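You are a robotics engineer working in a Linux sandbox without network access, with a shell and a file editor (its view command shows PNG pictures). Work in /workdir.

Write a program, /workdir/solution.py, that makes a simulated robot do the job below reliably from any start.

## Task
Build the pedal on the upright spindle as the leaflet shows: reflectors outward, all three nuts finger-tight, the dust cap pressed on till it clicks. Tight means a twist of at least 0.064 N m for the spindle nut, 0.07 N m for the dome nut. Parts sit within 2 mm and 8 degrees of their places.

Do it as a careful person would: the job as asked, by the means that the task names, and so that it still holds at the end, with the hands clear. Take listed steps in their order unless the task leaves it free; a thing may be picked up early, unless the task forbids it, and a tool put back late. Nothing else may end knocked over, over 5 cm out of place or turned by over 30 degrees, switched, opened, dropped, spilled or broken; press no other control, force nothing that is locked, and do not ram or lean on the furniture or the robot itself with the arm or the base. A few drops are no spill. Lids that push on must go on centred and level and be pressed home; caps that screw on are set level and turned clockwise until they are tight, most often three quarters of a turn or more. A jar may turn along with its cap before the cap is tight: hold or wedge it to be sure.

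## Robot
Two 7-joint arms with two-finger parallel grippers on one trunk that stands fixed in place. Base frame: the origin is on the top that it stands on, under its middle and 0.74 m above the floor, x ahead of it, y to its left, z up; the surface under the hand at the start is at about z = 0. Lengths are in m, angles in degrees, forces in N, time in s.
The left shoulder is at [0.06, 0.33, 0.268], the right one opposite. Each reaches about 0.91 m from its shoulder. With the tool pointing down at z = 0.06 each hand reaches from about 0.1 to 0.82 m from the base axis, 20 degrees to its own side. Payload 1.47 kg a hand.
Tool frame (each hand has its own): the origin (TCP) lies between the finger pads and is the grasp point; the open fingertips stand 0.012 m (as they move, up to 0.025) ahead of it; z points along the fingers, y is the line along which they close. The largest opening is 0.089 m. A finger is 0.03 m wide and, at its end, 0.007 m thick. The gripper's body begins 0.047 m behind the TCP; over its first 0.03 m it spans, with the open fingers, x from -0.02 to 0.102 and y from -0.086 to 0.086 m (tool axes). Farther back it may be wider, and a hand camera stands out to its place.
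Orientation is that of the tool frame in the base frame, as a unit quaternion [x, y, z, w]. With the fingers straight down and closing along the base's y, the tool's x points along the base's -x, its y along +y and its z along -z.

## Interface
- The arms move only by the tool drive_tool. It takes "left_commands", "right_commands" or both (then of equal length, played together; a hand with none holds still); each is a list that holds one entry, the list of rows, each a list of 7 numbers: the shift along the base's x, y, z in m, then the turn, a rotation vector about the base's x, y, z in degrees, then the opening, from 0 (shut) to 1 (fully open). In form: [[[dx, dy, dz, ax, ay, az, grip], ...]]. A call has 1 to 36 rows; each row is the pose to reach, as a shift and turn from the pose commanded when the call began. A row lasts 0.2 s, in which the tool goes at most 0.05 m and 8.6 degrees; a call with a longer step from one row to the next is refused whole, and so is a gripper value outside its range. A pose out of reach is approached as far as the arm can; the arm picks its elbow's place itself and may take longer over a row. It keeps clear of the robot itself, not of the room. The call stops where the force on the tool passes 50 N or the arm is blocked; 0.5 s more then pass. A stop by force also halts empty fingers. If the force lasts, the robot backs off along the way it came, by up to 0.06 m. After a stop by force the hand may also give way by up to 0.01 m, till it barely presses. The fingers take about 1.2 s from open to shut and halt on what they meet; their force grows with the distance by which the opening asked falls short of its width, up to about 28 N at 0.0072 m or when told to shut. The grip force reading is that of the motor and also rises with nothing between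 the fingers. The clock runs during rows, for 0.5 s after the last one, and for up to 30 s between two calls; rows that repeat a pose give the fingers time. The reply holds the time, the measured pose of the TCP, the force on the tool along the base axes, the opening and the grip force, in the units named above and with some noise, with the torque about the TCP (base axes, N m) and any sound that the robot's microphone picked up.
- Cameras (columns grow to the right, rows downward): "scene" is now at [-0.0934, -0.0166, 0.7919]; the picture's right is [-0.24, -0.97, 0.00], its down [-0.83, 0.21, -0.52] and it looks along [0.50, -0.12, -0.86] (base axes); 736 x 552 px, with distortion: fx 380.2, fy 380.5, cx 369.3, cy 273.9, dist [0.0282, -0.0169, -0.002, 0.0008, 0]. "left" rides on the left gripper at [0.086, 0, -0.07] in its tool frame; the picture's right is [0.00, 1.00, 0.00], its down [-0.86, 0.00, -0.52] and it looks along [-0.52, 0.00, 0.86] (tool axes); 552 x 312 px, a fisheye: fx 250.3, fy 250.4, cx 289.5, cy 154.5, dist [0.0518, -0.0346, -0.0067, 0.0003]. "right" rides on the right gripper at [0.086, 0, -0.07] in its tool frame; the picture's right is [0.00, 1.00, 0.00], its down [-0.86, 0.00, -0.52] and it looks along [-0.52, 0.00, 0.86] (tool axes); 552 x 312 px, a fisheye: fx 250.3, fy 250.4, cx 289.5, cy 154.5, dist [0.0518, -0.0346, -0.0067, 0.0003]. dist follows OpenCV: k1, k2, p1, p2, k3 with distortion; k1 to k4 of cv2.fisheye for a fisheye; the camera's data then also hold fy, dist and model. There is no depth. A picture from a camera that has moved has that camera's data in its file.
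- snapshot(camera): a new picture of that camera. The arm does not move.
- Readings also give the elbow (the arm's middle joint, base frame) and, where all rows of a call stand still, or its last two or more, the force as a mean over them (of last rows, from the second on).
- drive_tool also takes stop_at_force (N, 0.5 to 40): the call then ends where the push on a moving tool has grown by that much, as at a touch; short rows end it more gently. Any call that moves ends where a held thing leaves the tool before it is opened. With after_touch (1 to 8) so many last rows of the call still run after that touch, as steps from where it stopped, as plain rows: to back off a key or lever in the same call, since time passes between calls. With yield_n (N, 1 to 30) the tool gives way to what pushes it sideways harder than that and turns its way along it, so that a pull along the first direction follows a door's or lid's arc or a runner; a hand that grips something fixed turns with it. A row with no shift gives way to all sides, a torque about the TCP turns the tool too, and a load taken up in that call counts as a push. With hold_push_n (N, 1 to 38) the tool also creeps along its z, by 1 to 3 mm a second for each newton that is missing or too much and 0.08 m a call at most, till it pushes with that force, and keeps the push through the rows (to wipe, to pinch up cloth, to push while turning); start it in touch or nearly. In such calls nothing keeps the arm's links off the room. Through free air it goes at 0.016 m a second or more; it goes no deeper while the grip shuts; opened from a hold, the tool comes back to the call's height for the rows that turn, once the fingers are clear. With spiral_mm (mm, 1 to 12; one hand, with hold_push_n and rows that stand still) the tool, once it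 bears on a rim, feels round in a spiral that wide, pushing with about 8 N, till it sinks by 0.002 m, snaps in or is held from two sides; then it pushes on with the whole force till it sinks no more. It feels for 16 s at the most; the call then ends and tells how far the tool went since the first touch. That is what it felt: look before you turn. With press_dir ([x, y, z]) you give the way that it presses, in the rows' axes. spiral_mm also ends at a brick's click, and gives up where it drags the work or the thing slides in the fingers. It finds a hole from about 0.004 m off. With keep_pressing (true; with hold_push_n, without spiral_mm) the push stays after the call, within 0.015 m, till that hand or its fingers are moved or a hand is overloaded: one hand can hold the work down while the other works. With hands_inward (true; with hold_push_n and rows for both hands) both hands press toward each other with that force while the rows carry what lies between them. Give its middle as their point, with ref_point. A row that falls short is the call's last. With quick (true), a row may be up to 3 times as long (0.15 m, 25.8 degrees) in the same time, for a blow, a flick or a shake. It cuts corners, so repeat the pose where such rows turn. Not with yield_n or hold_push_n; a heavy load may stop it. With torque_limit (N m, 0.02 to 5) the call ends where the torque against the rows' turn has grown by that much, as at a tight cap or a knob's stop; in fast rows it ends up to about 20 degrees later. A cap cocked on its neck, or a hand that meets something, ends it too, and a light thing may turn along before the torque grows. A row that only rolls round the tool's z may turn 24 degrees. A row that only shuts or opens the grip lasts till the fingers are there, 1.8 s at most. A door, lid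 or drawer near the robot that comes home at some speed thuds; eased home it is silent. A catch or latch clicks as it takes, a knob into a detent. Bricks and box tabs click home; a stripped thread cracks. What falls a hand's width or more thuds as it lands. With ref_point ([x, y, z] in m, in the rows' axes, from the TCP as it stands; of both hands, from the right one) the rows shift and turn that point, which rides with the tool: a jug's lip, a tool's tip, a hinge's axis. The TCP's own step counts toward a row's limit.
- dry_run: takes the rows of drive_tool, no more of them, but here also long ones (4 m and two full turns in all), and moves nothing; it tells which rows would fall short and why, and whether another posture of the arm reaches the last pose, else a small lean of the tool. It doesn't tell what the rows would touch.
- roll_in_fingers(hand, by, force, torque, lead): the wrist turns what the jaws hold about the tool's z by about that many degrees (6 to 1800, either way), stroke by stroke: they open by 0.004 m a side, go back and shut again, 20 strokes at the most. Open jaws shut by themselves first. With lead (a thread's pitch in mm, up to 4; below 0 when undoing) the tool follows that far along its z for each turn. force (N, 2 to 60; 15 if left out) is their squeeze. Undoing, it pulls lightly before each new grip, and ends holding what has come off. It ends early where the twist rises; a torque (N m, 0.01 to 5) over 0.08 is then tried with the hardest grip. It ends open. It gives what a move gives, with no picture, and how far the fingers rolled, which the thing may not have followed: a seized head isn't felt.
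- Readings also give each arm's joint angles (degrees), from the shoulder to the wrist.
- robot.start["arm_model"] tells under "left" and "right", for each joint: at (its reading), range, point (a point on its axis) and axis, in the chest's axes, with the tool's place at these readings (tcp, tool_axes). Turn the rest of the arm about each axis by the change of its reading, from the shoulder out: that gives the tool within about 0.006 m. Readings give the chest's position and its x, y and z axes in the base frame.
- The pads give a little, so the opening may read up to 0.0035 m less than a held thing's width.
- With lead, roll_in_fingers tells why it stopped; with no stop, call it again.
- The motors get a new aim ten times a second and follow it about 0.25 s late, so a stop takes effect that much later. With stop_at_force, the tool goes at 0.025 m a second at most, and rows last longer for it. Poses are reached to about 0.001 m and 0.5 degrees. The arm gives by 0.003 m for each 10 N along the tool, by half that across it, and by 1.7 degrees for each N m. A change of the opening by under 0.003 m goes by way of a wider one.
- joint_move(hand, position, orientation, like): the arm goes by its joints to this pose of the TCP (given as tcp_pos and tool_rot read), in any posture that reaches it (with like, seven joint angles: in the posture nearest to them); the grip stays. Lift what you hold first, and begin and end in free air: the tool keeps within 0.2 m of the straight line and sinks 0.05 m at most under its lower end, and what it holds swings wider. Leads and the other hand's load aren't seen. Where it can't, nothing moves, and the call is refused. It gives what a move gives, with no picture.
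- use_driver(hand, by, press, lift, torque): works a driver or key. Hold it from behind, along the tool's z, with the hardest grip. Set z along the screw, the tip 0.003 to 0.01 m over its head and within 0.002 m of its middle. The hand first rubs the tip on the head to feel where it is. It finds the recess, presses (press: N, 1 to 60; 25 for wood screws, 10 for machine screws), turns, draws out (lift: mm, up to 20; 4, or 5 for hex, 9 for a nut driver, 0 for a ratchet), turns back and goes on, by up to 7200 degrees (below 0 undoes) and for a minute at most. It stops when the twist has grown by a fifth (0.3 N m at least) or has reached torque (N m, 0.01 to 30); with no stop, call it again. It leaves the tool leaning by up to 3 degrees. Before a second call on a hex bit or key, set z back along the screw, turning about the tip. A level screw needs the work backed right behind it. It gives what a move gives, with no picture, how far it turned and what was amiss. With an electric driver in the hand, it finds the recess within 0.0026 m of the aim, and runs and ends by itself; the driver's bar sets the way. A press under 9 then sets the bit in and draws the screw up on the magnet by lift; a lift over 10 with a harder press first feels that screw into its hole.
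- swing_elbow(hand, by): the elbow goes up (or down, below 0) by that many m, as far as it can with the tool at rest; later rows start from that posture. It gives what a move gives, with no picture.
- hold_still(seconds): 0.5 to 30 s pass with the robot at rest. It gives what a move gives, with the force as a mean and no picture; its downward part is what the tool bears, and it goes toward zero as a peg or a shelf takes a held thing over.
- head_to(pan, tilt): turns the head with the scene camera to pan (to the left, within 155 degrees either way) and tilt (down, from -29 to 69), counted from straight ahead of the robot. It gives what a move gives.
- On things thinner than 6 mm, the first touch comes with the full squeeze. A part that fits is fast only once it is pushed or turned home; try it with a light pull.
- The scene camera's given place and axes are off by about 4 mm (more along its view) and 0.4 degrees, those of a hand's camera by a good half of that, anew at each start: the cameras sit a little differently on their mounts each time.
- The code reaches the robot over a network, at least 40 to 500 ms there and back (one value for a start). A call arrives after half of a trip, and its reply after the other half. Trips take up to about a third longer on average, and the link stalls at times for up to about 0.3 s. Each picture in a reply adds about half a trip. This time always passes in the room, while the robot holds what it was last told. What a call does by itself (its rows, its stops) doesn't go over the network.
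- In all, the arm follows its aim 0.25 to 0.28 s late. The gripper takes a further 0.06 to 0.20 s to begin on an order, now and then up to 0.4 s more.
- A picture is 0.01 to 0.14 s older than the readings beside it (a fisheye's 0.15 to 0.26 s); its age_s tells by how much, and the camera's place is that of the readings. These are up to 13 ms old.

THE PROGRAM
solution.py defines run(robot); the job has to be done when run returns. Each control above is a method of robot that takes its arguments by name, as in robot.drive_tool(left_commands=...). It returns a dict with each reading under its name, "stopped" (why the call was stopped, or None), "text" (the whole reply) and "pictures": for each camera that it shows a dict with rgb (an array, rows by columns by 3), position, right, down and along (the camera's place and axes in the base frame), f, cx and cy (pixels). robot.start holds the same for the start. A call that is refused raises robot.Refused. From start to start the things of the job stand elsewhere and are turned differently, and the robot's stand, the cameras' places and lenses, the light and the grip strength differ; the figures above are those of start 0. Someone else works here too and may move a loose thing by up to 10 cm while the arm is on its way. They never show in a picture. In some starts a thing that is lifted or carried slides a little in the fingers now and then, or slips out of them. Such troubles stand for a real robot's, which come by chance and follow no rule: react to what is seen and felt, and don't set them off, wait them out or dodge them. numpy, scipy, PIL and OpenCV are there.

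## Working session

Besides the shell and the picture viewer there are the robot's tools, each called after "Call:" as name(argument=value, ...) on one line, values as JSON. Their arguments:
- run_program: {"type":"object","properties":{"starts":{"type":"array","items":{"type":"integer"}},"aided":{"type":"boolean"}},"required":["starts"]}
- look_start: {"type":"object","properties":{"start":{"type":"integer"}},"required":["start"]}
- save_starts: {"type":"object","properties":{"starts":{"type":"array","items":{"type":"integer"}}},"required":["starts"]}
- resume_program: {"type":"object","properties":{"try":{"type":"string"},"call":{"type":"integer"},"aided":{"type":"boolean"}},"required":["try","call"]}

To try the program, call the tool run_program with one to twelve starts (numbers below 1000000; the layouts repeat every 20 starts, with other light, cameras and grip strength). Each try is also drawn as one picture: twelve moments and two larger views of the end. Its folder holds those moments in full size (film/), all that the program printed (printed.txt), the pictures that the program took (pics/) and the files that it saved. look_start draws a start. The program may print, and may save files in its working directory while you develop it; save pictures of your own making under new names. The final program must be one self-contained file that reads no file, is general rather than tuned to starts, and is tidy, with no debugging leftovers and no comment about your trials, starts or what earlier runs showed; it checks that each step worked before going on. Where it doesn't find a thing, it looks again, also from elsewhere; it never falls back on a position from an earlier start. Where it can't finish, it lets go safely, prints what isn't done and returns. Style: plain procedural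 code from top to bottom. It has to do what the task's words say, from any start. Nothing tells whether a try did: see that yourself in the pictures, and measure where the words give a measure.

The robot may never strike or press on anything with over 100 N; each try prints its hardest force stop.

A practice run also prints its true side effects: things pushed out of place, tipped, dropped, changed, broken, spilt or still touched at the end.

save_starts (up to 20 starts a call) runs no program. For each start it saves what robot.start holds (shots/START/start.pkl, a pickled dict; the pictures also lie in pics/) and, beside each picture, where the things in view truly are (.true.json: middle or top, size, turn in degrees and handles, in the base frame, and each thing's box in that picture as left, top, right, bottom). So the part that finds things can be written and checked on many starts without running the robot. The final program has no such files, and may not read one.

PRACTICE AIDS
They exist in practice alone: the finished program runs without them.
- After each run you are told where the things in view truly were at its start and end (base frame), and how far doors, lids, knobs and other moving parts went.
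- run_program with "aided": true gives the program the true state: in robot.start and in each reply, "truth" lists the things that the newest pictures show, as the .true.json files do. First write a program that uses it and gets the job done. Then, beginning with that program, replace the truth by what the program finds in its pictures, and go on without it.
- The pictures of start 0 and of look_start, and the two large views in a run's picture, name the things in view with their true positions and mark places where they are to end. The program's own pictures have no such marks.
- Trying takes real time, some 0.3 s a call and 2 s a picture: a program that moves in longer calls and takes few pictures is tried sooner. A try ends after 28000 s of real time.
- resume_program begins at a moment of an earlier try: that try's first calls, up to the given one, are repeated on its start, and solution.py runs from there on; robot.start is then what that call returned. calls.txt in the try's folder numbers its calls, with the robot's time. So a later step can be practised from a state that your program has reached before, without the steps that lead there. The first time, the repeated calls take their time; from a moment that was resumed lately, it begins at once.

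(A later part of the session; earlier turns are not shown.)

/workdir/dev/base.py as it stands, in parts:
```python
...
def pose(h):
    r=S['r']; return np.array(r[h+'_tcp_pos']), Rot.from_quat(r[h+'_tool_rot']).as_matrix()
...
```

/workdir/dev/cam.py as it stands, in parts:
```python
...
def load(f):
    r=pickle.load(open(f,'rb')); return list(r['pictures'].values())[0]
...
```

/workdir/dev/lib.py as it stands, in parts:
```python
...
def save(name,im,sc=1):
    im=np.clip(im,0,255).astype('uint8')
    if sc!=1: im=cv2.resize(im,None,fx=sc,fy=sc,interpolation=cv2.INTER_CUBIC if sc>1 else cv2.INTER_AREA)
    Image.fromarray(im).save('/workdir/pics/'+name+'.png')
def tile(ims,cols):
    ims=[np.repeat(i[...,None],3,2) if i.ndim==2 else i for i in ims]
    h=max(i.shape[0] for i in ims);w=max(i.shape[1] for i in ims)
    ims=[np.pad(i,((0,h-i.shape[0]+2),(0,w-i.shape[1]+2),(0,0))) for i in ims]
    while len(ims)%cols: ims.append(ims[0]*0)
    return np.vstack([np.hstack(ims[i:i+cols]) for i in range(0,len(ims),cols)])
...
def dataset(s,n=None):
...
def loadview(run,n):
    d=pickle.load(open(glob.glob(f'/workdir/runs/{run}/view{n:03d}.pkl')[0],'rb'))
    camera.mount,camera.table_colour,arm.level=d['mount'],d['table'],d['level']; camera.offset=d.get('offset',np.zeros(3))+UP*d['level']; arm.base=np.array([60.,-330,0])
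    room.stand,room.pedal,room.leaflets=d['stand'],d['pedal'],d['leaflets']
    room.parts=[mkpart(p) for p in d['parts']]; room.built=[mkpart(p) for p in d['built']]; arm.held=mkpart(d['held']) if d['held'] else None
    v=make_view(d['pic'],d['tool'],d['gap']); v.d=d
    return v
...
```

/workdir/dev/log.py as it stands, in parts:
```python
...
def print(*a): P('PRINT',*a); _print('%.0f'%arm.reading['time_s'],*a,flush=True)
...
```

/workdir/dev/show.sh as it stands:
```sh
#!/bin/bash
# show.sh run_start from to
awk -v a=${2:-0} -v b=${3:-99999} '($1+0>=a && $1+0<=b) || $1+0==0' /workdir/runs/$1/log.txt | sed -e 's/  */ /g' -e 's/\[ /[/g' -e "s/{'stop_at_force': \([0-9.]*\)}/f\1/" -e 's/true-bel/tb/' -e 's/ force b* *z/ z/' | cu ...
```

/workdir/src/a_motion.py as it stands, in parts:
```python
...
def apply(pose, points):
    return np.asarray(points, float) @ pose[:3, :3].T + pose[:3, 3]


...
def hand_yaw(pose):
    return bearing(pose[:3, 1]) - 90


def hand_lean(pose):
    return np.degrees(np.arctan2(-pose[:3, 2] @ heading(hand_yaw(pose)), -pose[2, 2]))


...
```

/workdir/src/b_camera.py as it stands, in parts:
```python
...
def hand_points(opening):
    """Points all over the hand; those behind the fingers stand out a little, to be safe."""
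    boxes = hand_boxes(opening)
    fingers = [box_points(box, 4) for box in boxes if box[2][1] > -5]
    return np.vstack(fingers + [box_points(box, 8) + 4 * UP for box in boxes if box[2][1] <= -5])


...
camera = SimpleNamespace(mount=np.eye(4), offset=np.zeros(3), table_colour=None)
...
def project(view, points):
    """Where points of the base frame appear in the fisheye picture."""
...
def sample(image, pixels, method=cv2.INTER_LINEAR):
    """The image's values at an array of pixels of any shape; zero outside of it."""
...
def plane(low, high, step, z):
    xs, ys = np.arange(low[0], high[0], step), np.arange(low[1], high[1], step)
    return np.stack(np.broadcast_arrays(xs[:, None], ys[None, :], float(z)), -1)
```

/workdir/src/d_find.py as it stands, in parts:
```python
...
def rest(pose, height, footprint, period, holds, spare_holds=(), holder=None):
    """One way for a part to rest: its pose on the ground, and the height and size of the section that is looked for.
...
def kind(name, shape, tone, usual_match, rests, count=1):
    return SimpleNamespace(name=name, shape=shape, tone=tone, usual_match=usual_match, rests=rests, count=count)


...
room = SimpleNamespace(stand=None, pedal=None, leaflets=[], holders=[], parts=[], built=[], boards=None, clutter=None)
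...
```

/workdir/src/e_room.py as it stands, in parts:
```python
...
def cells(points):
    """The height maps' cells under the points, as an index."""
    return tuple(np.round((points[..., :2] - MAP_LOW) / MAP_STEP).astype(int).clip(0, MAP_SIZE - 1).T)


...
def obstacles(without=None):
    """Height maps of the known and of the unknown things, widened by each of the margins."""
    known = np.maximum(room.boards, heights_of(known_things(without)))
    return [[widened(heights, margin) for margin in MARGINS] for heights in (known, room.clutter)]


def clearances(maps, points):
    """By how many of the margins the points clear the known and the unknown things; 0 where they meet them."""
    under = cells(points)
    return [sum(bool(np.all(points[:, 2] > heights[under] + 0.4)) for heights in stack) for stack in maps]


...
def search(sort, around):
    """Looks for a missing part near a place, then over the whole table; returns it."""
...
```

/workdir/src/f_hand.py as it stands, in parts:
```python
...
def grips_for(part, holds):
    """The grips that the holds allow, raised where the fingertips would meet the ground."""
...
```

```bash
cd /workdir; dev/show.sh 021_start1 1290 1560 220
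```

```text
1296.8 > {'torque_limit': 0.12} row 7 (right hand): the torque grew by the amount asked; the commanded pose is now the mea z 137.9 side [4.8 3.4] F [0.3, -0.4, -0.4] T [-0.01, 0.0, -0.02] gap 11.1 
1297.5 stroke 18 axis [350.6 -51.1 110.7] F [0.3, -0.4, -0.4] T [-0.01, 0.0, -0.02] gap 11.1 tb [0.4 0.1 6.3] yaw 74.0 tilt 0 | barrel true-bel [-2. -0.4 0.3] yaw 83.0 tilt 0
1302.0 > {'torque_limit': 0.12} row 3 (right hand): the torque grew by the amount asked; the commanded pose is now the mea z 137.9 side [1.7 0. ] F [0.3, 0.4, 0.3] T [0.02, -0.03, 0.01] gap 11.9 
1302.8 stroke 19 axis [350.6 -51.1 110.6] F [0.3, 0.4, 0.3] T [0.02, -0.03, 0.01] gap 11.9 tb [2.4 -0.9 6.4] yaw 67.0 tilt 1 | barrel true-bel [-2. -0.4 0.3] yaw 79.0 tilt 1
1311.3 seat view 149 dome nut THERE pedal 78.7 [-0.6 0.3] match 0.50 tone 1.40 raised 4.5 turned -2.9 off [0.4 -0.2] tb [-0.8 -0.8 -5.1] yaw 67.0 tilt 0
1311.3 mend_dome_nut
1322.0 > {'torque_limit': 0.12, 'hold_push_n': 2} row 4 (right hand): the held thing left the tool; the commanded pose is now the measured o z 147.4 side [3.2 3.4] F [-0.8, 0.6, 0.0] T [0.0, 0.03, 0.0] gap 0.0 
1322.8 stroke 0 axis [353.8 -50.2 115.5] F [-0.8, 0.6, 0.0] T [0.0, 0.03, 0.0] gap 0.0 tb [3.2 -1.8 1.5] yaw 60.0 tilt 0 | barrel true-bel [0. -0.1 0.3] yaw 72.0 tilt 0
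1327.9 > {'torque_limit': 0.12, 'hold_push_n': 2} row 7 (right hand): the held thing left the tool; the commanded pose is now the measured o z 147.5 side [4.8 2.4] F [-0.6, -0.6, 0.7] T [0.05, 0.01, -0.02] gap 0.0 
1328.8 stroke 1 axis [353.8 -50.2 115.5] F [-0.6, -0.6, 0.7] T [0.05, 0.01, -0.02] gap 0.0 tb [3.2 -2.8 1.5] yaw 58.0 tilt 0 | barrel true-bel [-1. -1.1 0.3] yaw 71.0 tilt 0
1334.2 > {'torque_limit': 0.12, 'hold_push_n': 2} row 6 (right hand): the held thing left the tool; the commanded pose is now the measured o z 147.4 side [4.7 2.7] F [-0.8, -1.2, 1.1] T [-0.02, -0.02, 0.05] gap 0.1 
1335.0 stroke 2 axis [353.8 -50.2 115.4] F [-0.8, -1.2, 1.1] T [-0.02, -0.02, 0.05] gap 0.1 tb [5.2 -2.8 1.6] yaw 54.0 tilt 0 | barrel true-bel [-1. -1.1 0.3] yaw 66.0 tilt 0
1340.8 > {'torque_limit': 0.12} row 8 (right hand): the held thing left the tool; the commanded pose is now the measured o z 147.4 side [7.6 3.8] F [-0.7, -0.6, 0.4] T [0.02, -0.01, 0.0] gap 0.1 
1341.5 stroke 3 axis [353.8 -50.2 115.3] F [-0.7, -0.6, 0.4] T [0.02, -0.01, 0.0] gap 0.1 tb [6.2 -3.8 1.7] yaw 52.0 tilt 0 | barrel true-bel [0. -1.1 0.3] yaw 64.0 tilt 0
1347.3 > {'torque_limit': 0.12} row 9 (right hand): the held thing left the tool; the commanded pose is now the measured o z 147.4 side [10.5 3.8] F [-0.4, 0.0, 1.5] T [-0.02, 0.02, 0.01] gap 0.1 
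1348.1 stroke 4 axis [353.8 -50.2 115.2] F [-0.4, 0.0, 1.5] T [-0.02, 0.02, 0.01] gap 0.1 tb [6.2 -3.8 1.8] yaw 53.0 tilt 1 | barrel true-bel [0. -1.1 0.3] yaw 65.0 tilt 1
1354.0 > {'torque_limit': 0.12} row 8 (right hand): the held thing left the tool; the commanded pose is now the measured o z 147.7 side [9.2 3.8] F [0.0, -0.8, 0.9] T [-0.01, -0.01, -0.01] gap 0.0 
1354.8 stroke 5 axis [353.8 -50.2 115.1] F [0.0, -0.8, 0.9] T [-0.01, -0.01, -0.01] gap 0.0 tb [5.2 -3.8 1.9] yaw 55.0 tilt 0 | barrel true-bel [0. -1.1 0.3] yaw 67.0 tilt 0
1359.6 > {'torque_limit': 0.12} row 3 (right hand): the torque grew by the amount asked; the commanded pose is now the mea z 142.1 side [2.9 1.7] F [1.4, 1.4, 0.7] T [0.01, 0.02, 0.03] gap 11.2 
1360.3 stroke 6 axis [353.8 -50.2 115. ] F [1.4, 1.4, 0.7] T [0.01, 0.02, 0.03] gap 11.2 tb [6.2 -3.8 2. ] yaw 45.0 tilt 1 | barrel true-bel [-1. -1.1 0.3] yaw 64.0 tilt 1
1366.2 > {'torque_limit': 0.12} row 12 (right hand): the held thing left the tool; the commanded pose is now the measured z 147.4 side [6.4 3.8] F [-0.2, -0.8, 0.7] T [-0.01, -0.04, -0.01] gap 0.2 
1366.9 stroke 7 axis [353.8 -50.2 114.9] F [-0.2, -0.8, 0.7] T [-0.01, -0.04, -0.01] gap 0.2 tb [7.2 -3.8 2.1] yaw 45.0 tilt 0 | barrel true-bel [0. -1.1 0.3] yaw 64.0 tilt 0
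1371.6 > {'torque_limit': 0.12} row 3 (right hand): the torque grew by the amount asked; the commanded pose is now the mea z 142.5 side [2.1 0.9] F [1.0, 1.9, 0.2] T [0.05, -0.02, -0.03] gap 11.2 
1372.3 stroke 8 axis [353.8 -50.2 114.9] F [1.0, 1.9, 0.2] T [0.05, -0.02, -0.03] gap 11.2 tb [6.2 -4.8 2.1] yaw 46.0 tilt 1 | barrel true-bel [0. -2.1 0.3] yaw 65.0 tilt 1
1377.7 > {'torque_limit': 0.12} row 12 (right hand): the held thing left the tool; the commanded pose is now the measured z 147.2 side [6.8 4.1] F [0.2, 0.8, 1.2] T [-0.02, -0.03, 0.0] gap 0.0 
1378.5 stroke 9 axis [353.8 -50.2 114.8] F [0.2, 0.8, 1.2] T [-0.02, -0.03, 0.0] gap 0.0 tb [6.2 -2.8 1.2] yaw 46.0 tilt 1 | barrel true-bel [0. -1.1 0.3] yaw 65.0 tilt 1
1383.0 > {'torque_limit': 0.12} row 3 (right hand): the torque grew by the amount asked; the commanded pose is now the mea z 144.0 side [2.1 0.7] F [-1.2, 2.5, 3.3] T [-0.03, 0.01, 0.02] gap 9.3 
1383.8 stroke 10 axis [353.8 -50.2 114.8] F [-1.2, 2.5, 3.3] T [-0.03, 0.01, 0.02] gap 9.3 tb [7.2 -2.8 1.2] yaw 47.0 tilt 2 | barrel true-bel [0. -1.1 0.3] yaw 66.0 tilt 2
1388.9 > {'torque_limit': 0.12} row 7 (right hand): the held thing left the tool; the commanded pose is now the measured o z 147.4 side [3.4 3. ] F [1.3, -0.6, 2.4] T [-0.04, -0.03, 0.0] gap 0.1 
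1389.6 stroke 11 axis [353.8 -50.2 114.7] F [1.3, -0.6, 2.4] T [-0.04, -0.03, 0.0] gap 0.1 tb [7.2 -3.8 1.3] yaw 43.0 tilt 1 | barrel true-bel [0. -1.1 0.3] yaw 63.0 tilt 1
1392.7 > {} row 6 (right hand): the held thing left the tool; the commanded pose is now the measured o z 143.6 side [-5. -2.5] F [-0.4, -0.2, 0.6] T [0.02, -0.02, 0.03] gap 0.1 
1392.7 TROUBLE the dome nut fell off its rod
1392.7 PRINT Trying again: the dome nut fell off its rod.
1392.7 free_hand
1401.5 seat view 163 dome nut ABSENT pedal 57.5 [-0.1 -0.6] match 0.21 tone 1.40 raised -0.4 turned -23.9 off [-0.3 -0.6] tb [-1.2 0. -0.2] yaw 38.0 tilt 0
1417.9 seat view 165 dome nut THERE pedal 57.3 [-0.1 -1.3] match 1.17 tone 1.42 raised -0.4 turned 39.0 off [-0.2 0.3] tb [-0.5 0.2 -0.4] yaw 38.0 tilt 0
1417.9 mend_dome_nut
1431.7 > {'torque_limit': 0.12, 'hold_push_n': 2} row 3 (right hand): the torque grew by the amount asked; the commanded pose is now the mea z 138.7 side [3.1 -0.6] F [0.6, -0.4, 0.7] T [-0.01, -0.04, 0.07] gap 11.3 
1432.4 stroke 0 axis [363.5 -56.1 110.8] F [0.6, -0.4, 0.7] T [-0.01, -0.04, 0.07] gap 11.3 tb [3.5 -2.9 6.2] yaw 23.0 tilt 0 | barrel true-bel [-1.1 0.2 0.3] yaw 46.0 tilt 0
1436.0 > {'torque_limit': 0.12, 'hold_push_n': 2} row 3 (right hand): the torque grew by the amount asked; the commanded pose is now the mea z 138.9 side [2.2 -0.1] F [1.1, 1.1, -0.1] T [0.03, 0.02, -0.02] gap 11.3 
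1436.7 stroke 1 axis [363.5 -56.1 110.8] F [1.1, 1.1, -0.1] T [0.03, 0.02, -0.02] gap 11.3 tb [3.5 -3.9 6.2] yaw 23.0 tilt 0 | barrel true-bel [-1.1 0.2 0.3] yaw 46.0 tilt 0
1446.1 seat view 171 dome nut THERE pedal 45.3 [-0.7 -0.2] match 0.62 tone 1.28 raised 6.6 turned -27.0 off [-0.3 0.1] tb [0.2 -1. -7.2] yaw 23.0 tilt 0
1446.1 mend_dome_nut
1456.9 TROUBLE the dome nut fell off its rod
1456.9 PRINT Trying again: the dome nut fell off its rod.
1456.9 free_hand
1465.8 seat view 173 dome nut THERE pedal 45.5 [-0.7 -0.8] match 0.82 tone 1.36 raised 0.4 turned 40.5 off [0.1 0.4] tb [0.3 -1. -1. ] yaw 23.0 tilt 0
1465.8 mend_dome_nut
1476.6 > {'torque_limit': 0.12, 'hold_push_n': 2} row 3 (right hand): the torque grew by the amount asked; the commanded pose is now the mea z 136.6 side [2.1 -0.8] F [0.0, -0.2, 1.5] T [0.02, 0.0, 0.01] gap 11.4 
1477.4 stroke 0 axis [367.7 -59. 111.5] F [0.0, -0.2, 1.5] T [0.02, 0.0, 0.01] gap 11.4 tb [2.3 -3. 5.5] yaw 11.0 tilt 0 | barrel true-bel [-0.6 -0. 0.3] yaw 38.0 tilt 0
1481.2 > {'torque_limit': 0.12, 'hold_push_n': 2} row 4 (right hand): the torque grew by the amount asked; the commanded pose is now the mea z 139.2 side [3.3 -1.2] F [2.2, 1.2, -0.6] T [0.02, -0.04, 0.06] gap 11.4 
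1482.0 stroke 1 axis [367.7 -59. 111.5] F [2.2, 1.2, -0.6] T [0.02, -0.04, 0.06] gap 11.4 tb [2.3 -4. 5.5] yaw 9.0 tilt 0 | barrel true-bel [-0.6 -0. 0.3] yaw 36.0 tilt 0
1490.6 seat view 177 dome nut THERE pedal 37.9 [0.6 -1.1] match 0.81 tone 1.38 raised -0.8 turned -18.8 off [0.6 0.6] tb [-0.9 -1.3 0.3] yaw 9.0 tilt 0
1490.6 fit_dome_nut
1505.9 close dome nut views 179 [174.6 -352.8 5.5] yaw -106 L match 0.86 tb [0.4 -0.2 1.5] yaw -26.0 tilt 0
1505.9 grip None
1505.9 grip None
1505.9 dry: row 5, 6, 7, 8, 9, 10, 11, 12, 13, 14, 15, 16, 17 (row 5: the arm would meet the robot's body; short by 0.003 m and 7.0 degrees; n
1505.9 dry: row 10, 11, 12, 13, 14, 15, 16, 17, 18, 19 (row 10: the arm would meet the robot's body; short by 0.002 m and 14.0 degrees; no cle
1505.9 dry: row 9, 12, 13, 14, 15, 16, 17, 18, 19, 20, 21, 22 (row 9: the arm would meet the robot's body; short by 0.001 m and 3.0 degrees; n
1505.9 grip None
1505.9 dry: row 12, 13, 14, 15, 16 (row 12: the arm would meet the robot's body; short by 0.033 m and 0.0 degrees; no clear posture reaches th
1505.9 grip yaw -196 lean -15 point [7. 0. 21.5] roll 4 clear [6, 0]
1525.8 > f2 row 6 z 28.2 side [0.8 -0.5] F [-0.2, 0.1, 0.9] T [-0.02, 0.0, 0.01] gap 21.2 
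1531.0 held view 183 0.20 d [-0. -0. -0.] rot [0. 0. -0.] foot [180. -353.7 220.7] tb [1.2 -0.6 1.3] yaw -27.0 tilt 0
1531.0 picked gap 12.5 lean [-0. -0.] foot [180. -353.7 220.7] tb [1.2 -0.6 1.3] yaw -27.0 tilt 0
1531.0 put_down 0.0
1536.6 held view 184 0.20 d [0. -0. 0.] rot [-0. 0. -0.] foot [226.8 -38.9 26.1] tb [0.5 0.6 1. ] yaw 53.0 tilt 0
1540.7 > f2.5 row 8 z 28.4 side [0. 0.] F [0.2, -1.9, -0.8] T [0.0, -0.03, 0.04] gap 12.5 foot [225.7 -36.7 5.8] tb [0.6 0.4 1.3] yaw 53.0 tilt 0
1542.9 search
1553.3 dry: row 24, 25 (row 24: the arm would meet the robot's body; short by 0.001 m and 69.0 degrees; another posture of the arm reaches the
1553.3 dry: row 25, 26, 27, 28 (row 25: the arm would meet the robot's body; short by 0.0 m and 64.0 degrees; another posture of the arm reach
1553.3 dry: row 24, 25, 26, 27, 28, 29, 30 (row 24: the arm would meet the robot's body; short by 0.001 m and 68.0 degrees; another posture of
1553.3 dry: row 25, 26, 27, 28, 29, 30, 31, 32, 33 (row 25: the arm would meet the robot's body; short by 0.0 m and 63.0 degrees; another post
1553.3 dry: row 24, 25, 26, 27, 28, 29, 30, 31, 32 (row 24: the arm would meet the robot's body; short by 0.001 m and 68.0 degrees; another po
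1553.3 dry: row 24, 25, 26, 27, 28, 29, 30, 31, 32 (row 24: the arm would meet the robot's body; short by 0.001 m and 68.0 degrees; another po
1558.5 dry: row 13, 14, 15, 16, 17, 18, 19 (row 13: the arm would meet the robot's body; short by 0.001 m and 152.0 degrees; another posture o
1558.5 dry: row 12, 13, 14, 15, 16, 17, 18, 19, 20 (row 12: the arm would meet the robot's body; short by 0.001 m and 166.0 degrees; another p
1558.5 dry: row 3, 4, 5, 6, 7, 8, 9, 10 (row 3: the arm would meet the robot's body; short by 0.002 m and 5.0 degrees; another posture of the 
1558.5 dry: row 13, 14, 15, 16, 17, 18, 19 (row 13: the arm would meet the robot's body; short by 0.001 m and 161.0 degrees; another posture o
1558.5 dry: row 12, 13, 14, 15, 16, 17, 18, 19, 20 (row 12: the arm would meet the robot's body; short by 0.001 m and 171.0 degrees; another p
```

```bash
cd /workdir; export OMP_NUM_THREADS=1 OPENBLAS_NUM_THREADS=1; cat > dev/t31.py <<'EOF'
exec(open('/workdir/dev/lib.py').read())
V=[loadview('021_start6',n) for n in (181,182,183)]
room.boards,room.clutter=pickle.load(open('/workdir/runs/021_start6/maps.pkl','rb'))
p=[p for p in room.parts if p.kind.name=='reflector'][0]
print(p.pose)
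m=obstacles(p)
for holds in (p.rest.holds,p.rest.spare_holds):
    for g in grips_for(p,holds):
        print(round(hand_yaw(g.pose)),round(hand_lean(g.pose)),g.point,g.pose[:3,3],clearances(m,apply(g.pose,hand_points(25))))
c=cells(np.array([365.,-172]))
sl=np.s_[c[0]-70:c[0]+70,c[1]-70:c[1]+70]
im=[cv2.resize(np.sqrt(h[sl][::-1,::-1])*20,None,fx=2.2,fy=2.2,interpolation=0) for h in (m[0][0],m[1][0])]
save('t31',tile([v.rgb for v in V]+[np.hstack(im)[:,:552]],2))
EOF
python3 dev/t31.py
```

```text
[[   0.     -0.71    0.71  343.66]
 [  -0.      0.71    0.71 -194.19]
 [  -1.     -0.      0.      1.5 ]
 [   0.      0.      0.      1.  ]]
45 45 [-13.5    0.    23.48] [ 387.13 -150.61   29.78] [0, 0]
-135 45 [-13.5    0.    23.48] [ 343.27 -194.59   29.78] [0, 4]
45 0 [ 0.    0.   21.98] [ 365.2  -172.6    25.78] [0, 6]
45 0 [-7.    0.   21.98] [ 360.26 -177.55   25.78] [0, 6]
45 0 [ 7.    0.   21.98] [ 370.14 -167.64   25.78] [0, 6]
45 0 [-12.     0.    21.98] [ 356.73 -181.1    25.78] [0, 6]
45 0 [12.    0.   21.98] [ 373.68 -164.1    25.78] [0, 6]
45 -15 [12.    0.   21.98] [ 369.37 -168.42   29.07] [0, 6]
45 15 [-12.     0.    21.98] [ 361.03 -176.78   29.07] [0, 6]
-135 0 [ 0.    0.   21.98] [ 365.2  -172.6    25.78] [0, 6]
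-135 0 [-7.    0.   21.98] [ 370.14 -167.64   25.78] [0, 6]
-135 0 [ 7.    0.   21.98] [ 360.26 -177.55   25.78] [0, 6]
-135 0 [-12.     0.    21.98] [ 373.68 -164.1    25.78] [0, 6]
-135 0 [12.    0.   21.98] [ 356.73 -181.1    25.78] [0, 6]
-135 -15 [12.    0.   21.98] [ 361.03 -176.78   29.07] [0, 6]
-135 15 [-12.     0.    21.98] [ 369.37 -168.42   29.07] [0, 6]
45 0 [ 0.    0.   23.48] [ 365.2  -172.6    26.48] [0, 6]
45 0 [-7.    0.   23.48] [ 360.26 -177.55   26.48] [0, 6]
45 0 [ 7.    0.   23.48] [ 370.14 -167.64   26.48] [0, 6]
45 0 [-12.     0.    23.48] [ 356.73 -181.1    26.48] [0, 6]
45 0 [12.    0.   23.48] [ 373.68 -164.1    26.48] [0, 6]
45 -15 [12.    0.   23.48] [ 369.1  -168.69   29.07] [0, 6]
45 15 [-12.     0.    23.48] [ 361.31 -176.5    29.07] [0, 6]
-135 0 [ 0.    0.   23.48] [ 365.2  -172.6    26.48] [0, 6]
-135 0 [-7.    0.   23.48] [ 370.14 -167.64   26.48] [0, 6]
-135 0 [ 7.    0.   23.48] [ 360.26 -177.55   26.48] [0, 6]
-135 0 [-12.     0.    23.48] [ 373.68 -164.1    26.48] [0, 6]
-135 0 [12.    0.   23.48] [ 356.73 -181.1    26.48] [0, 6]
-135 -15 [12.    0.   23.48] [ 361.31 -176.5    29.07] [0, 6]
-135 15 [-12.     0.    23.48] [ 369.1  -168.69   29.07] [0, 6]
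```

View /workdir/pics/t31.png

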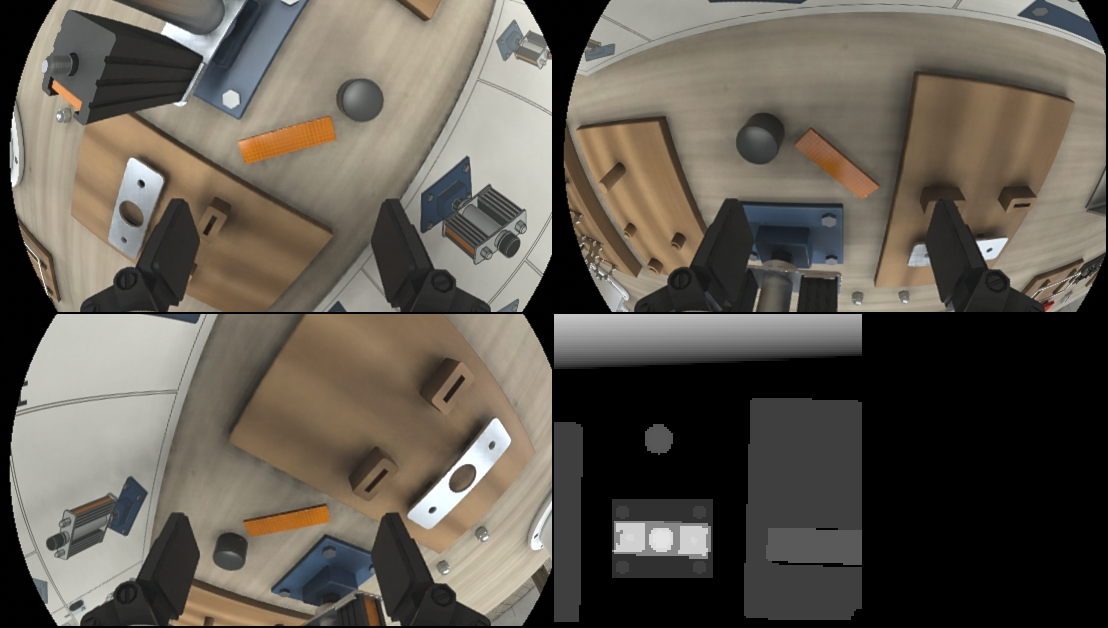

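```bash
cd /workdir; cat > dev/sum.py <<'EOF'
import sys,re
for r in sys.argv[1:]:
    print('==',r); n=0; line=''
    for l in open(f'/workdir/runs/{r}/log.txt'):
        w=l.split()
        if len(w)<2: continue
        if w[1].startswith('fit_'):
            if line: print(line)
            line='%s %s:'%(w[0].split('.')[0],w[1][4:]); n=0
        elif w[1]=='>' and 'stop_at_force' in l: n+=1
        elif w[1]=='picked': n=0
        elif w[1]=='in': line+=' in%d'%n; n=0
        elif w[1]=='slid': line+=' sl%d'%n; n=0
        elif w[1]=='seat':
            m=re.search(r'view \d+ (.*) (THERE|ABSENT) pedal (\S+).*match (\S+) tone (\S+) raised (\S+) turned (\S+)',l)
            line+=' [%s%s p%s m%s t%s r%s%s]'%(m[1][:3],'' if m[2]=='THERE' else ' ABSENT',m[3].split('.')[0],m[4],m[5][:3],m[6],' y'+m[7] if m[1]=='tread' else '')
        elif w[1] in('TROUBLE',): line+=' !'+' '.join(w[2:])[:50]+'@'+w[0].split('.')[0]
        elif w[1]=='close' and ('NOT' in l or ' L' in l): line+=' close:'+('NOT' if 'NOT' in l else 'L')
        elif w[1].startswith('mend_') or w[1] in('search','put_down','push_down','turn_by','shake_barrel','take_stock','drag','INJECT','square_pedal'): line+=' '+w[1]
        elif 'torque grew' in l: line+=' T'
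        elif 'heard' in l: line+=' '+re.search(r"'heard': '([^']*)'",l)[1]
        elif w[1]=='held':
            m=re.search(r'd \[([^\]]*)\] rot \[([^\]]*)\]',l); d=[float(x) for x in m[1].split()]; q=[float(x) for x in m[2].split()]
            if max(map(abs,d))>1.5 or max(map(abs,q))>2: line+=' SLIDE%s%s'%(d,q)
    print(line)
EOF
python3 dev/sum.py 021_start0 021_start1 021_start6
```

```text
== 021_start0
98 large_bearing: in1 sl3 [lar p0 m1.39 t1.6 r0.3]
194 barrel: in0 sl1 [bar p89 m1.20 t1.5 r0.5]
257 small_bearing: in0 sl2 mend_small_bearing push_down [sma p89 m0.94 t1.6 r2.2] mend_small_bearing push_down [sma p89 m0.77 t1.6 r0.6]
340 washer: in0 sl0 [was p89 m1.21 t1.5 r0.9]
387 spindle_nut: [spi p89 m0.76 t1.7 r1.1]
568 tread: SLIDE[-2.9, 0.1, 2.3][0.1, -3.5, -0.1] in0 sl4 [tre p89 m0.94 t2.1 r0.3 y0.7]
643 tread: in0 sl0 [tre p88 m0.96 t2.0 r-0.3 y0.3]
704 reflector: [tre p88 m0.84 t2.6 r-0.1 y0.8] in7 sl0 [ref p89 m1.11 t0.6 r-0.8]
796 reflector: [tre p88 m0.86 t2.4 r-0.3 y-0.3] in3 sl0 [ref p89 m0.58 t2.3 r-0.8]
873 end_plate: [tre p88 m0.96 t2.2 r0.1 y0.9] [tre p88 m0.91 t2.4 r-0.0 y1.0] in6 sl1 push_down [end p89 m0.79 t1.5 r-0.4]
980 dome_nut: in2 T T [dom p81 m0.69 t1.4 r-1.2]
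1213 dome_nut: in1 T T [dom ABSENT p68 m0.44 t1.4 r-1.0] [dom p68 m1.22 t1.4 r-0.1]
1451 dust_cap: in0 snap mend_dust_cap push_down [dus p68 m0.76 t1.8 r1.1] square_pedal turn_by [end p89 m0.76 t1.3 r-0.0]
== 021_start1
96 large_bearing: in0 sl0 [lar p0 m1.29 t1.6 r-0.1]
178 barrel: in0 sl1 [bar p90 m1.07 t1.5 r-0.9]
247 small_bearing: in4 sl6 mend_small_bearing push_down [sma p89 m0.82 t1.4 r0.8]
345 washer: in4 sl0 [was p89 m1.24 t1.3 r0.6]
405 spindle_nut: [spi p87 m0.88 t1.7 r0.1]
589 tread: in0 sl3 [tre p87 m0.85 t2.0 r-0.4 y0.4]
657 tread: in0 sl2 [tre p87 m0.86 t2.4 r-0.9 y-0.3]
719 reflector: [tre p87 m0.91 t2.4 r-0.6 y0.9] in17 sl0 [ref p88 m1.27 t2.0 r-1.1]
848 reflector: [tre p87 m1.02 t2.3 r-0.7 y-0.2] in7 sl0 [ref p87 m1.02 t0.7 r-0.8]
935 end_plate: [tre p88 m0.99 t1.8 r-1.1 y1.4] [tre p87 m1.04 t2.1 r-0.7 y0.4] in0 sl0 push_down [end p88 m0.79 t1.5 r-1.4]
1022 dome_nut: put_down search in3 T T [dom p78 m0.50 t1.4 r4.5] mend_dome_nut T T T !the dome nut fell off its rod@1392 [dom ABSENT p57 m0.21 t1.4 r-0.4] [dom p57 m1.17 t1.4 r-0.4] mend_dome_nut T T [dom p45 m0.62 t1.2 r6.6] mend_dome_nut !the dome nut fell off its rod@1456 [dom p45 m0.82 t1.3 r0.4] mend_dome_nut T T [dom p37 m0.81 t1.3 r-0.8]
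1490 dome_nut: close:L put_down search in3 T T [dom p33 m1.10 t1.4 r0.3]
1791 dust_cap: in1 mend_dust_cap push_down snap [dus p33 m0.71 t1.7 r-0.3] square_pedal turn_by [end p90 m0.74 t1.3 r-1.0]
== 021_start6
103 large_bearing: in0 sl1 [lar p-0 m1.35 t2.0 r0.0]
198 barrel: in0 sl0 [bar p-90 m1.20 t1.4 r0.3]
279 small_bearing: in1 sl1 mend_small_bearing push_down [sma p-90 m0.91 t1.7 r1.1]
350 washer: in0 sl0 [was p-90 m1.11 t1.6 r0.7]
406 spindle_nut: [spi p-90 m0.85 t1.8 r0.6]
579 tread: close:L put_down search close:L put_down search close:L put_down search close:NOT search close:L put_down search close:L put_down SLIDE[2.4, -0.1, -1.5][0.0, -6.5, -0.1] search in0 sl1 [tre p-91 m0.95 t2.1 r-0.1 y1.9]
1007 tread: in0 sl0 [tre p-92 m0.93 t2.4 r-0.3 y0.7]
1072 reflector: [tre p-92 m0.98 t2.1 r-0.1 y-0.3] in12 sl0 [ref p-92 m1.26 t1.3 r-0.5]
1182 reflector: [tre p-92 m0.96 t2.4 r-0.1 y1.8] thud !the reflector slipped out of the fingers@1226 take_stock
1297 reflector: [tre p-92 m0.95 t2.5 r-0.1 y1.5] close:L !the hand can't get at the reflector@1337
1340 reflector: [tre p-92 m0.96 t2.5 r-0.0 y1.4] close:L !the hand can't get at the reflector@1369
1372 reflector: [tre p-92 m0.93 t2.4 r-0.3 y1.3] close:L !the hand can't get at the reflector@1398
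1401 reflector: [tre p-92 m0.96 t2.4 r-0.2 y1.5] close:L !the hand can't get at the reflector@1431
1433 reflector: [tre p-92 m0.97 t2.4 r-0.4 y1.6] close:L !the hand can't get at the reflector@1461
1464 reflector: [tre p-92 m0.94 t2.4 r-0.3 y1.6] close:L !the hand can't get at the reflector@1495
1497 reflector: [tre p-92 m0.94 t2.4 r-0.2 y1.3] close:L !the hand can't get at the reflector@1526
```

```bash
cd /workdir; dev/show.sh 021_start6 579 960 200 | grep -v dry:
```

```text
 579.3 seat view 64 spindle nut THERE pedal -90.7 [0.7 0.1] match 0.85 tone 1.81 raised 0.6 turned -44.4 off [0.2 -0.9] tb [-0.1 0.1 -0.5] yaw -105.0 tilt 0
 579.3 fit_tread
 591.8 close tread views 66 [217.5 -72.4 12. ] yaw -24 L match 1.10 tb [-0.5 0.4 0. ] yaw 74.0 tilt 90
 591.8 grip None
 591.8 grip yaw 74 lean 30 point [7. 0. 10.] roll 142 clear [4, 4]
 615.2 > f2 row 10 z 23.6 side [0.7 0.4] F [-0.5, -1.0, 0.5] T [0.03, 0.02, -0.01] gap 70.7 
 620.9 held view 70 0.73 d [-0.1 0. -0. ] rot [0. -0.4 0. ] foot [247.6 -82.2 166.7] tb [0.3 -0.2 0.4] yaw 74.0 tilt 90
 620.9 picked gap 62.0 lean [-0. 0.] foot [247.6 -82.2 166.7] tb [0.3 -0.2 0.4] yaw 74.0 tilt 90
 620.9 put_down 0.0
 629.0 held view 71 0.74 d [-0.1 -0. 0. ] rot [-0. -0.4 0.1] foot [271.3 -474. 42.8] tb [-0.3 -0. 0.2] yaw 90.0 tilt 90
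 634.5 > f2.5 row 9 z 25.4 side [0.6 0.1] F [-0.1, 0.6, 1.4] T [0.08, -0.03, 0.02] gap 62.0 foot [271.7 -474. 11.7] tb [0.3 -0.1 0.3] yaw 90.0 tilt 90
 636.9 search
 673.4 close tread views 77 [240.8 -474.2 12. ] yaw -86 L match 1.18 tb [0.2 0.2 -0. ] yaw 90.0 tilt 90
 673.4 grip None
 673.4 grip yaw -180 lean 0 point [12. 0. 14.8] roll 11 clear [5, 6]
 687.9 held view 81 0.53 d [-0.1 0. -0.1] rot [0. 0. -0.] foot [209.4 -474.4 34.4] tb [0.6 0.5 -0.4] yaw 90.0 tilt 90
 687.9 picked gap 23.5 lean [-0. -0.] foot [209.4 -474.4 34.4] tb [0.6 0.5 -0.4] yaw 90.0 tilt 90
 687.9 put_down 0.0
 692.7 held view 82 0.47 d [-0. -0.1 -0.1] rot [0. -0.1 0.4] foot [226.3 -430.9 31.9] tb [0. 0.1 0.1] yaw 150.0 tilt 90
 697.2 > f2.5 row 8 z 30.9 side [0. 0.2] F [0.0, -1.2, 0.7] T [-0.01, 0.01, 0.0] gap 23.5 foot [226.1 -431.5 12.2] tb [0.2 -0.2 -0.2] yaw 150.0 tilt 90
 699.6 search
 732.2 close tread views 86 [241.8 -404.9 12. ] yaw -26 L match 1.11 tb [0.2 0.9 0. ] yaw 150.0 tilt 90
 732.2 grip None
 732.2 grip yaw -120 lean 0 point [0. 0. 14.8] roll -42 clear [6, 6]
 747.0 held view 90 0.44 d [-0. -0.1 -0.1] rot [0. -0. 0.4] foot [226.2 -431.7 32.8] tb [0.1 -0. -0.8] yaw 150.0 tilt 90
 747.0 picked gap 23.7 lean [-0. -0.] foot [226.2 -431.7 32.8] tb [0.1 -0. -0.8] yaw 150.0 tilt 90
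 747.0 put_down 0.0
 750.1 held view 91 0.43 d [-0. 0. -0.1] rot [0. -0. 0.] foot [226.4 -430.7 32.7] tb [-0.2 -0. -0.6] yaw 150.0 tilt 90
 754.8 > f2.5 row 9 z 30.6 side [-0.2 0. ] F [-0.3, 0.5, 1.4] T [-0.01, -0.04, -0.04] gap 23.7 foot [226.4 -431. 12.6] tb [-0.2 0.3 -0.5] yaw 150.0 tilt 90
 757.4 search
 789.5 close tread views 95 NOT THERE [242.3 -404.2 12. ] yaw -16 L match 1.32 tb [-18.3 89.2 29. ] yaw -1.0 tilt 0
 789.5 search
 830.1 close tread views 102 [232.7 -504. 12. ] yaw -63 L match 1.11 tb [0.3 0. 0. ] yaw 144.0 tilt 90
 830.1 grip None
 830.1 grip yaw -126 lean -0 point [0. 0. 14.8] roll -47 clear [6, 6]
 843.9 held view 106 0.42 d [-0. 0.1 -0.2] rot [0. -0.1 -0.2] foot [214.6 -529.1 31.8] tb [0.2 -0. -0.7] yaw 144.0 tilt 90
 843.9 picked gap 23.7 lean [0. 0.] foot [214.6 -529.1 31.8] tb [0.2 -0. -0.7] yaw 144.0 tilt 90
 843.9 put_down 0.0
 848.0 held view 107 0.42 d [-0.1 -0.1 -0.2] rot [0. -0.2 0.1] foot [241. -436. 31.9] tb [0.1 0. 0.2] yaw 180.0 tilt 90
 852.5 > f2.5 row 8 z 29.9 side [0. 0.4] F [-0.6, 0.2, 0.9] T [-0.04, -0.01, 0.01] gap 23.7 foot [240.7 -436. 12.4] tb [0.4 0. -0.3] yaw 180.0 tilt 90
 855.1 search
 890.7 close tread views 113 [240.8 -404.7 12. ] yaw 55 L match 1.20 tb [0.2 -0.3 -0. ] yaw 180.0 tilt 90
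 890.7 grip yaw -90 lean 45 point [-3. 0. 14.8] roll -98 clear [4, 4]
 905.8 > f2 row 9 z 28.1 side [-0.3 -0.2] F [-0.4, 0.3, -0.4] T [-0.01, -0.02, -0.02] gap 32.9 
 910.5 held view 117 0.76 d [-0.1 -0. -0.1] rot [-0.1 0. 0.5] foot [239.6 -434.9 78.4] tb [0.2 -0.1 -0.4] yaw -180.0 tilt 90
 910.5 picked gap 24.1 lean [-0. -0.] foot [239.6 -434.9 78.4] tb [0.2 -0.1 -0.4] yaw -180.0 tilt 90
 910.5 put_down -90
 916.0 held view 118 0.72 d [2.4 -0.1 -1.5] rot [0. -6.5 -0.1] foot [239.8 -504.8 81.1] tb [-0. -0.6 -1.3] yaw -180.0 tilt 3
 920.1 > f2.5 row 7 z 60.2 side [0.5 0.5] F [0.1, 0.2, 0.9] T [-0.02, -0.01, 0.02] gap 24.1 foot [240.5 -505.3 63.9] tb [0.2 -1.1 -1.1] yaw -180.0 tilt 2
 923.2 search
 957.1 close tread views 124 [240.4 -511.5 31. ] yaw -180 match 1.25 tb [0.6 -0.5 -0. ] yaw -180.0 tilt 0
 957.1 grip yaw -180 lean 0 point [0. 0. 13.8] roll -4 clear [6, 6]
```

```bash
cd /workdir; dev/show.sh 021_start6 670 892 170 | grep -B0 -A0 -E "dry:|grip|close" | awk '/dry:/{n++; if(n<=3) print; next} {n=0; print}' | sed -e 's/row [0-9, ]*(/(/' | head -40; export OMP_NUM_THREADS=1; cat > dev/t31.py <<'EOF'
exec(open('/workdir/dev/lib.py').read())
room.boards,room.clutter=pickle.load(open('/workdir/runs/021_start6/maps.pkl','rb'))
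for n in (69,80,89,105):
    v=loadview('021_start6',n)
    p=[p for p in room.parts if p.kind.name=='tread' and p.rest is not p.kind.rests[0]][0]
    m=obstacles(p)
    for g in grips_for(p,p.rest.holds):
        print(n,round(hand_yaw(g.pose)),round(hand_lean(g.pose)),g.pose[:3,3],clearances(m,apply(g.pose,hand_points(33))), apply(g.pose,hand_points(33))[:,2].min())
im=[np.sqrt(h[::-1,::-1])*20 for h in (m[0][0],m[1][0])]
save('t31',tile(im,1))
EOF
python3 dev/t31.py
```

```text
 673.4 close tread views 77 [240.8 -474.2 12. ] yaw -86 L match 1.18 tb [0.2 0.2 -0. ] yaw 90.0 tilt 90
 673.4 grip None
 673.4 grip yaw -180 lean 0 point [12. 0. 14.8] roll 11 clear [5, 6]
--
 711.5 dry: (row 24: joint 2, 7 at its end (1 is at the shoulder); short by 0.001 m and 128.0 degrees; another posture of the arm r
 711.5 dry: (row 24: joint 2, 7 at its end (1 is at the shoulder); short by 0.001 m and 124.0 degrees; another posture of t
 711.5 dry: (row 24: joint 2, 7 at its end (1 is at the shoulder); short by 0.001 m and 128.0 degrees; another 
 732.2 close tread views 86 [241.8 -404.9 12. ] yaw -26 L match 1.11 tb [0.2 0.9 0. ] yaw 150.0 tilt 90
 732.2 grip None
 732.2 grip yaw -120 lean 0 point [0. 0. 14.8] roll -42 clear [6, 6]
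--
 769.1 dry: (row 24: joint 2, 7 at its end (1 is at the shoulder); short by 0.001 m and 128.0 degrees; another posture of the arm r
 769.1 dry: (row 24: joint 2, 7 at its end (1 is at the shoulder); short by 0.001 m and 124.0 degrees; another posture of t
 769.1 dry: (row 24: joint 2, 7 at its end (1 is at the shoulder); short by 0.001 m and 128.0 degrees; another 
 789.5 close tread views 95 NOT THERE [242.3 -404.2 12. ] yaw -16 L match 1.32 tb [-18.3 89.2 29. ] yaw -1.0 tilt 0
--
 801.7 dry: (row 24: joint 2, 7 at its end (1 is at the shoulder); short by 0.001 m and 108.0 degrees; another posture of the arm r
 801.7 dry: (row 25: joint 2, 7 at its end (1 is at the shoulder); short by 0.002 m and 104.0 degrees; another posture of t
 801.7 dry: (row 24: joint 2, 7 at its end (1 is at the shoulder); short by 0.001 m and 108.0 degrees; another 
 830.1 close tread views 102 [232.7 -504. 12. ] yaw -63 L match 1.11 tb [0.3 0. 0. ] yaw 144.0 tilt 90
 830.1 grip None
 830.1 grip yaw -126 lean -0 point [0. 0. 14.8] roll -47 clear [6, 6]
--
 890.7 close tread views 113 [240.8 -404.7 12. ] yaw 55 L match 1.20 tb [0.2 -0.3 -0. ] yaw 180.0 tilt 90
 890.7 grip yaw -90 lean 45 point [-3. 0. 14.8] roll -98 clear [4, 4]
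69 -196 50 [191.15 -64.82  28.99] [0, 0] 1.1392725821148062
69 -196 45 [192.17 -65.12  29.64] [0, 0] 1.173231085144753
69 -196 55 [190.2  -64.55  28.12] [0, 0] 1.1027312719288815
69 -16 50 [243.81 -79.95  28.99] [0, 6] 1.1392749905959576
69 -16 45 [242.79 -79.65  29.64] [0, 6] 1.1732333083230202
69 -16 55 [244.77 -80.22  28.12] [0, 6] 1.102733847382929
80 0 50 [ 268.17 -474.33   28.99] [0, 0] 1.1391585066473766
80 0 45 [ 267.1  -474.32   29.64] [0, 0] 1.1731168774047909
80 0 55 [ 269.16 -474.33   28.12] [0, 0] 1.1026173156504164
80 -180 50 [ 213.38 -474.17   28.99] [6, 0] 1.139157476800424
80 -180 45 [ 214.44 -474.17   29.64] [6, 0] 1.1731159267918443
80 -180 55 [ 212.39 -474.17   28.12] [6, 0] 1.1026162144072131
89 60 50 [ 255.53 -381.14   28.99] [0, 6] 1.1387624988651375
89 60 45 [ 254.99 -382.06   29.64] [0, 6] 1.1727208846527795
89 60 55 [ 256.02 -380.28   28.12] [0, 6] 1.1022212943244547
89 -120 50 [ 228.14 -428.6    28.99] [6, 0] 1.1387618596902946
89 -120 45 [ 228.68 -427.67   29.64] [6, 0] 1.1727202946545532
89 -120 55 [ 227.65 -429.46   28.12] [6, 0] 1.1022206108375094
105 54 50 [ 248.89 -481.93   28.99] [0, 0] 1.1391683383633406
105 54 45 [ 248.26 -482.79   29.64] [0, 0] 1.1731267985347564
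105 54 55 [ 249.47 -481.13   28.12] [0, 0] 1.1026270667964262
105 -126 50 [ 216.54 -526.15   28.99] [6, 0] 1.1391696327352854
105 -126 45 [ 217.17 -525.29   29.64] [6, 0] 1.1731279933207652
105 -126 55 [ 215.95 -526.95   28.12] [6, 0] 1.1026284509033637
```

View /workdir/pics/t31.png

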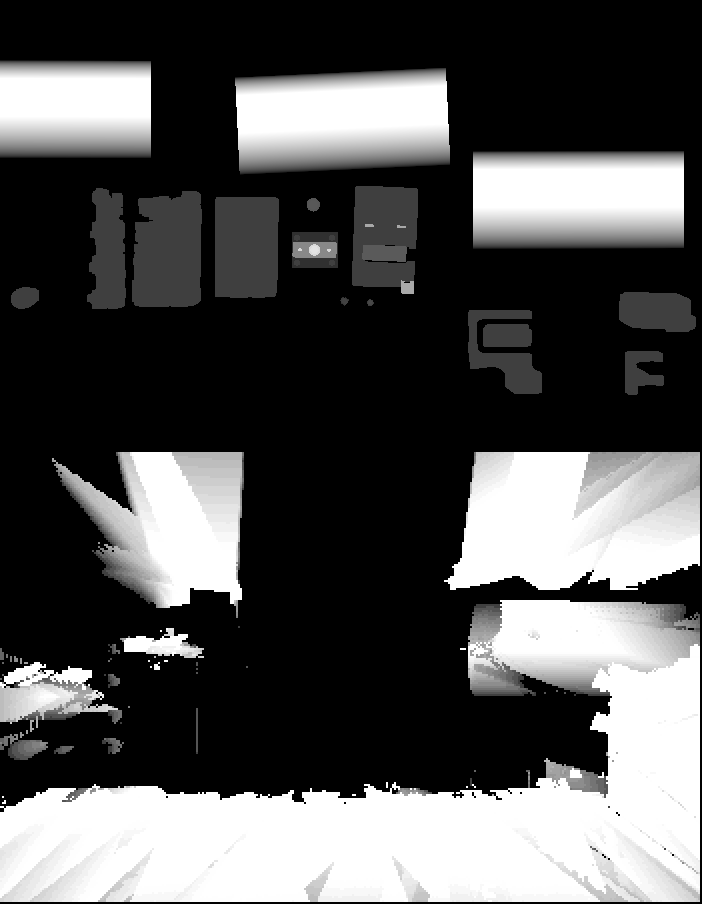

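```bash
cd /workdir; export OMP_NUM_THREADS=1; cat > dev/t32.py <<'EOF'
exec(open('/workdir/dev/lib.py').read())
ims=[]
for s in (6,10,13):
    V,T=dataset(s); camera.mount,room.stand,room.leaflets=pickle.load(open(f'/workdir/data/cal{s}.pkl','rb'))
    sp=plane((-200,-750),(330,350),3,0); acc=[]
    for v in V:
        px=project(v,sp); ok=sample(v.open_sight,px)>0.99
        acc.append(np.where(ok[...,None],sample(v.rgb,px),np.nan))
    import warnings; warnings.simplefilter('ignore')
    ims.append(cv2.resize(np.nan_to_num(np.nanmedian(acc,0))[::-1,::-1],(552,266)))
    ims.append(V[9].rgb[:266])
save('t32',tile(ims,2))
EOF
python3 dev/t32.py
```

```text
(no output)
```

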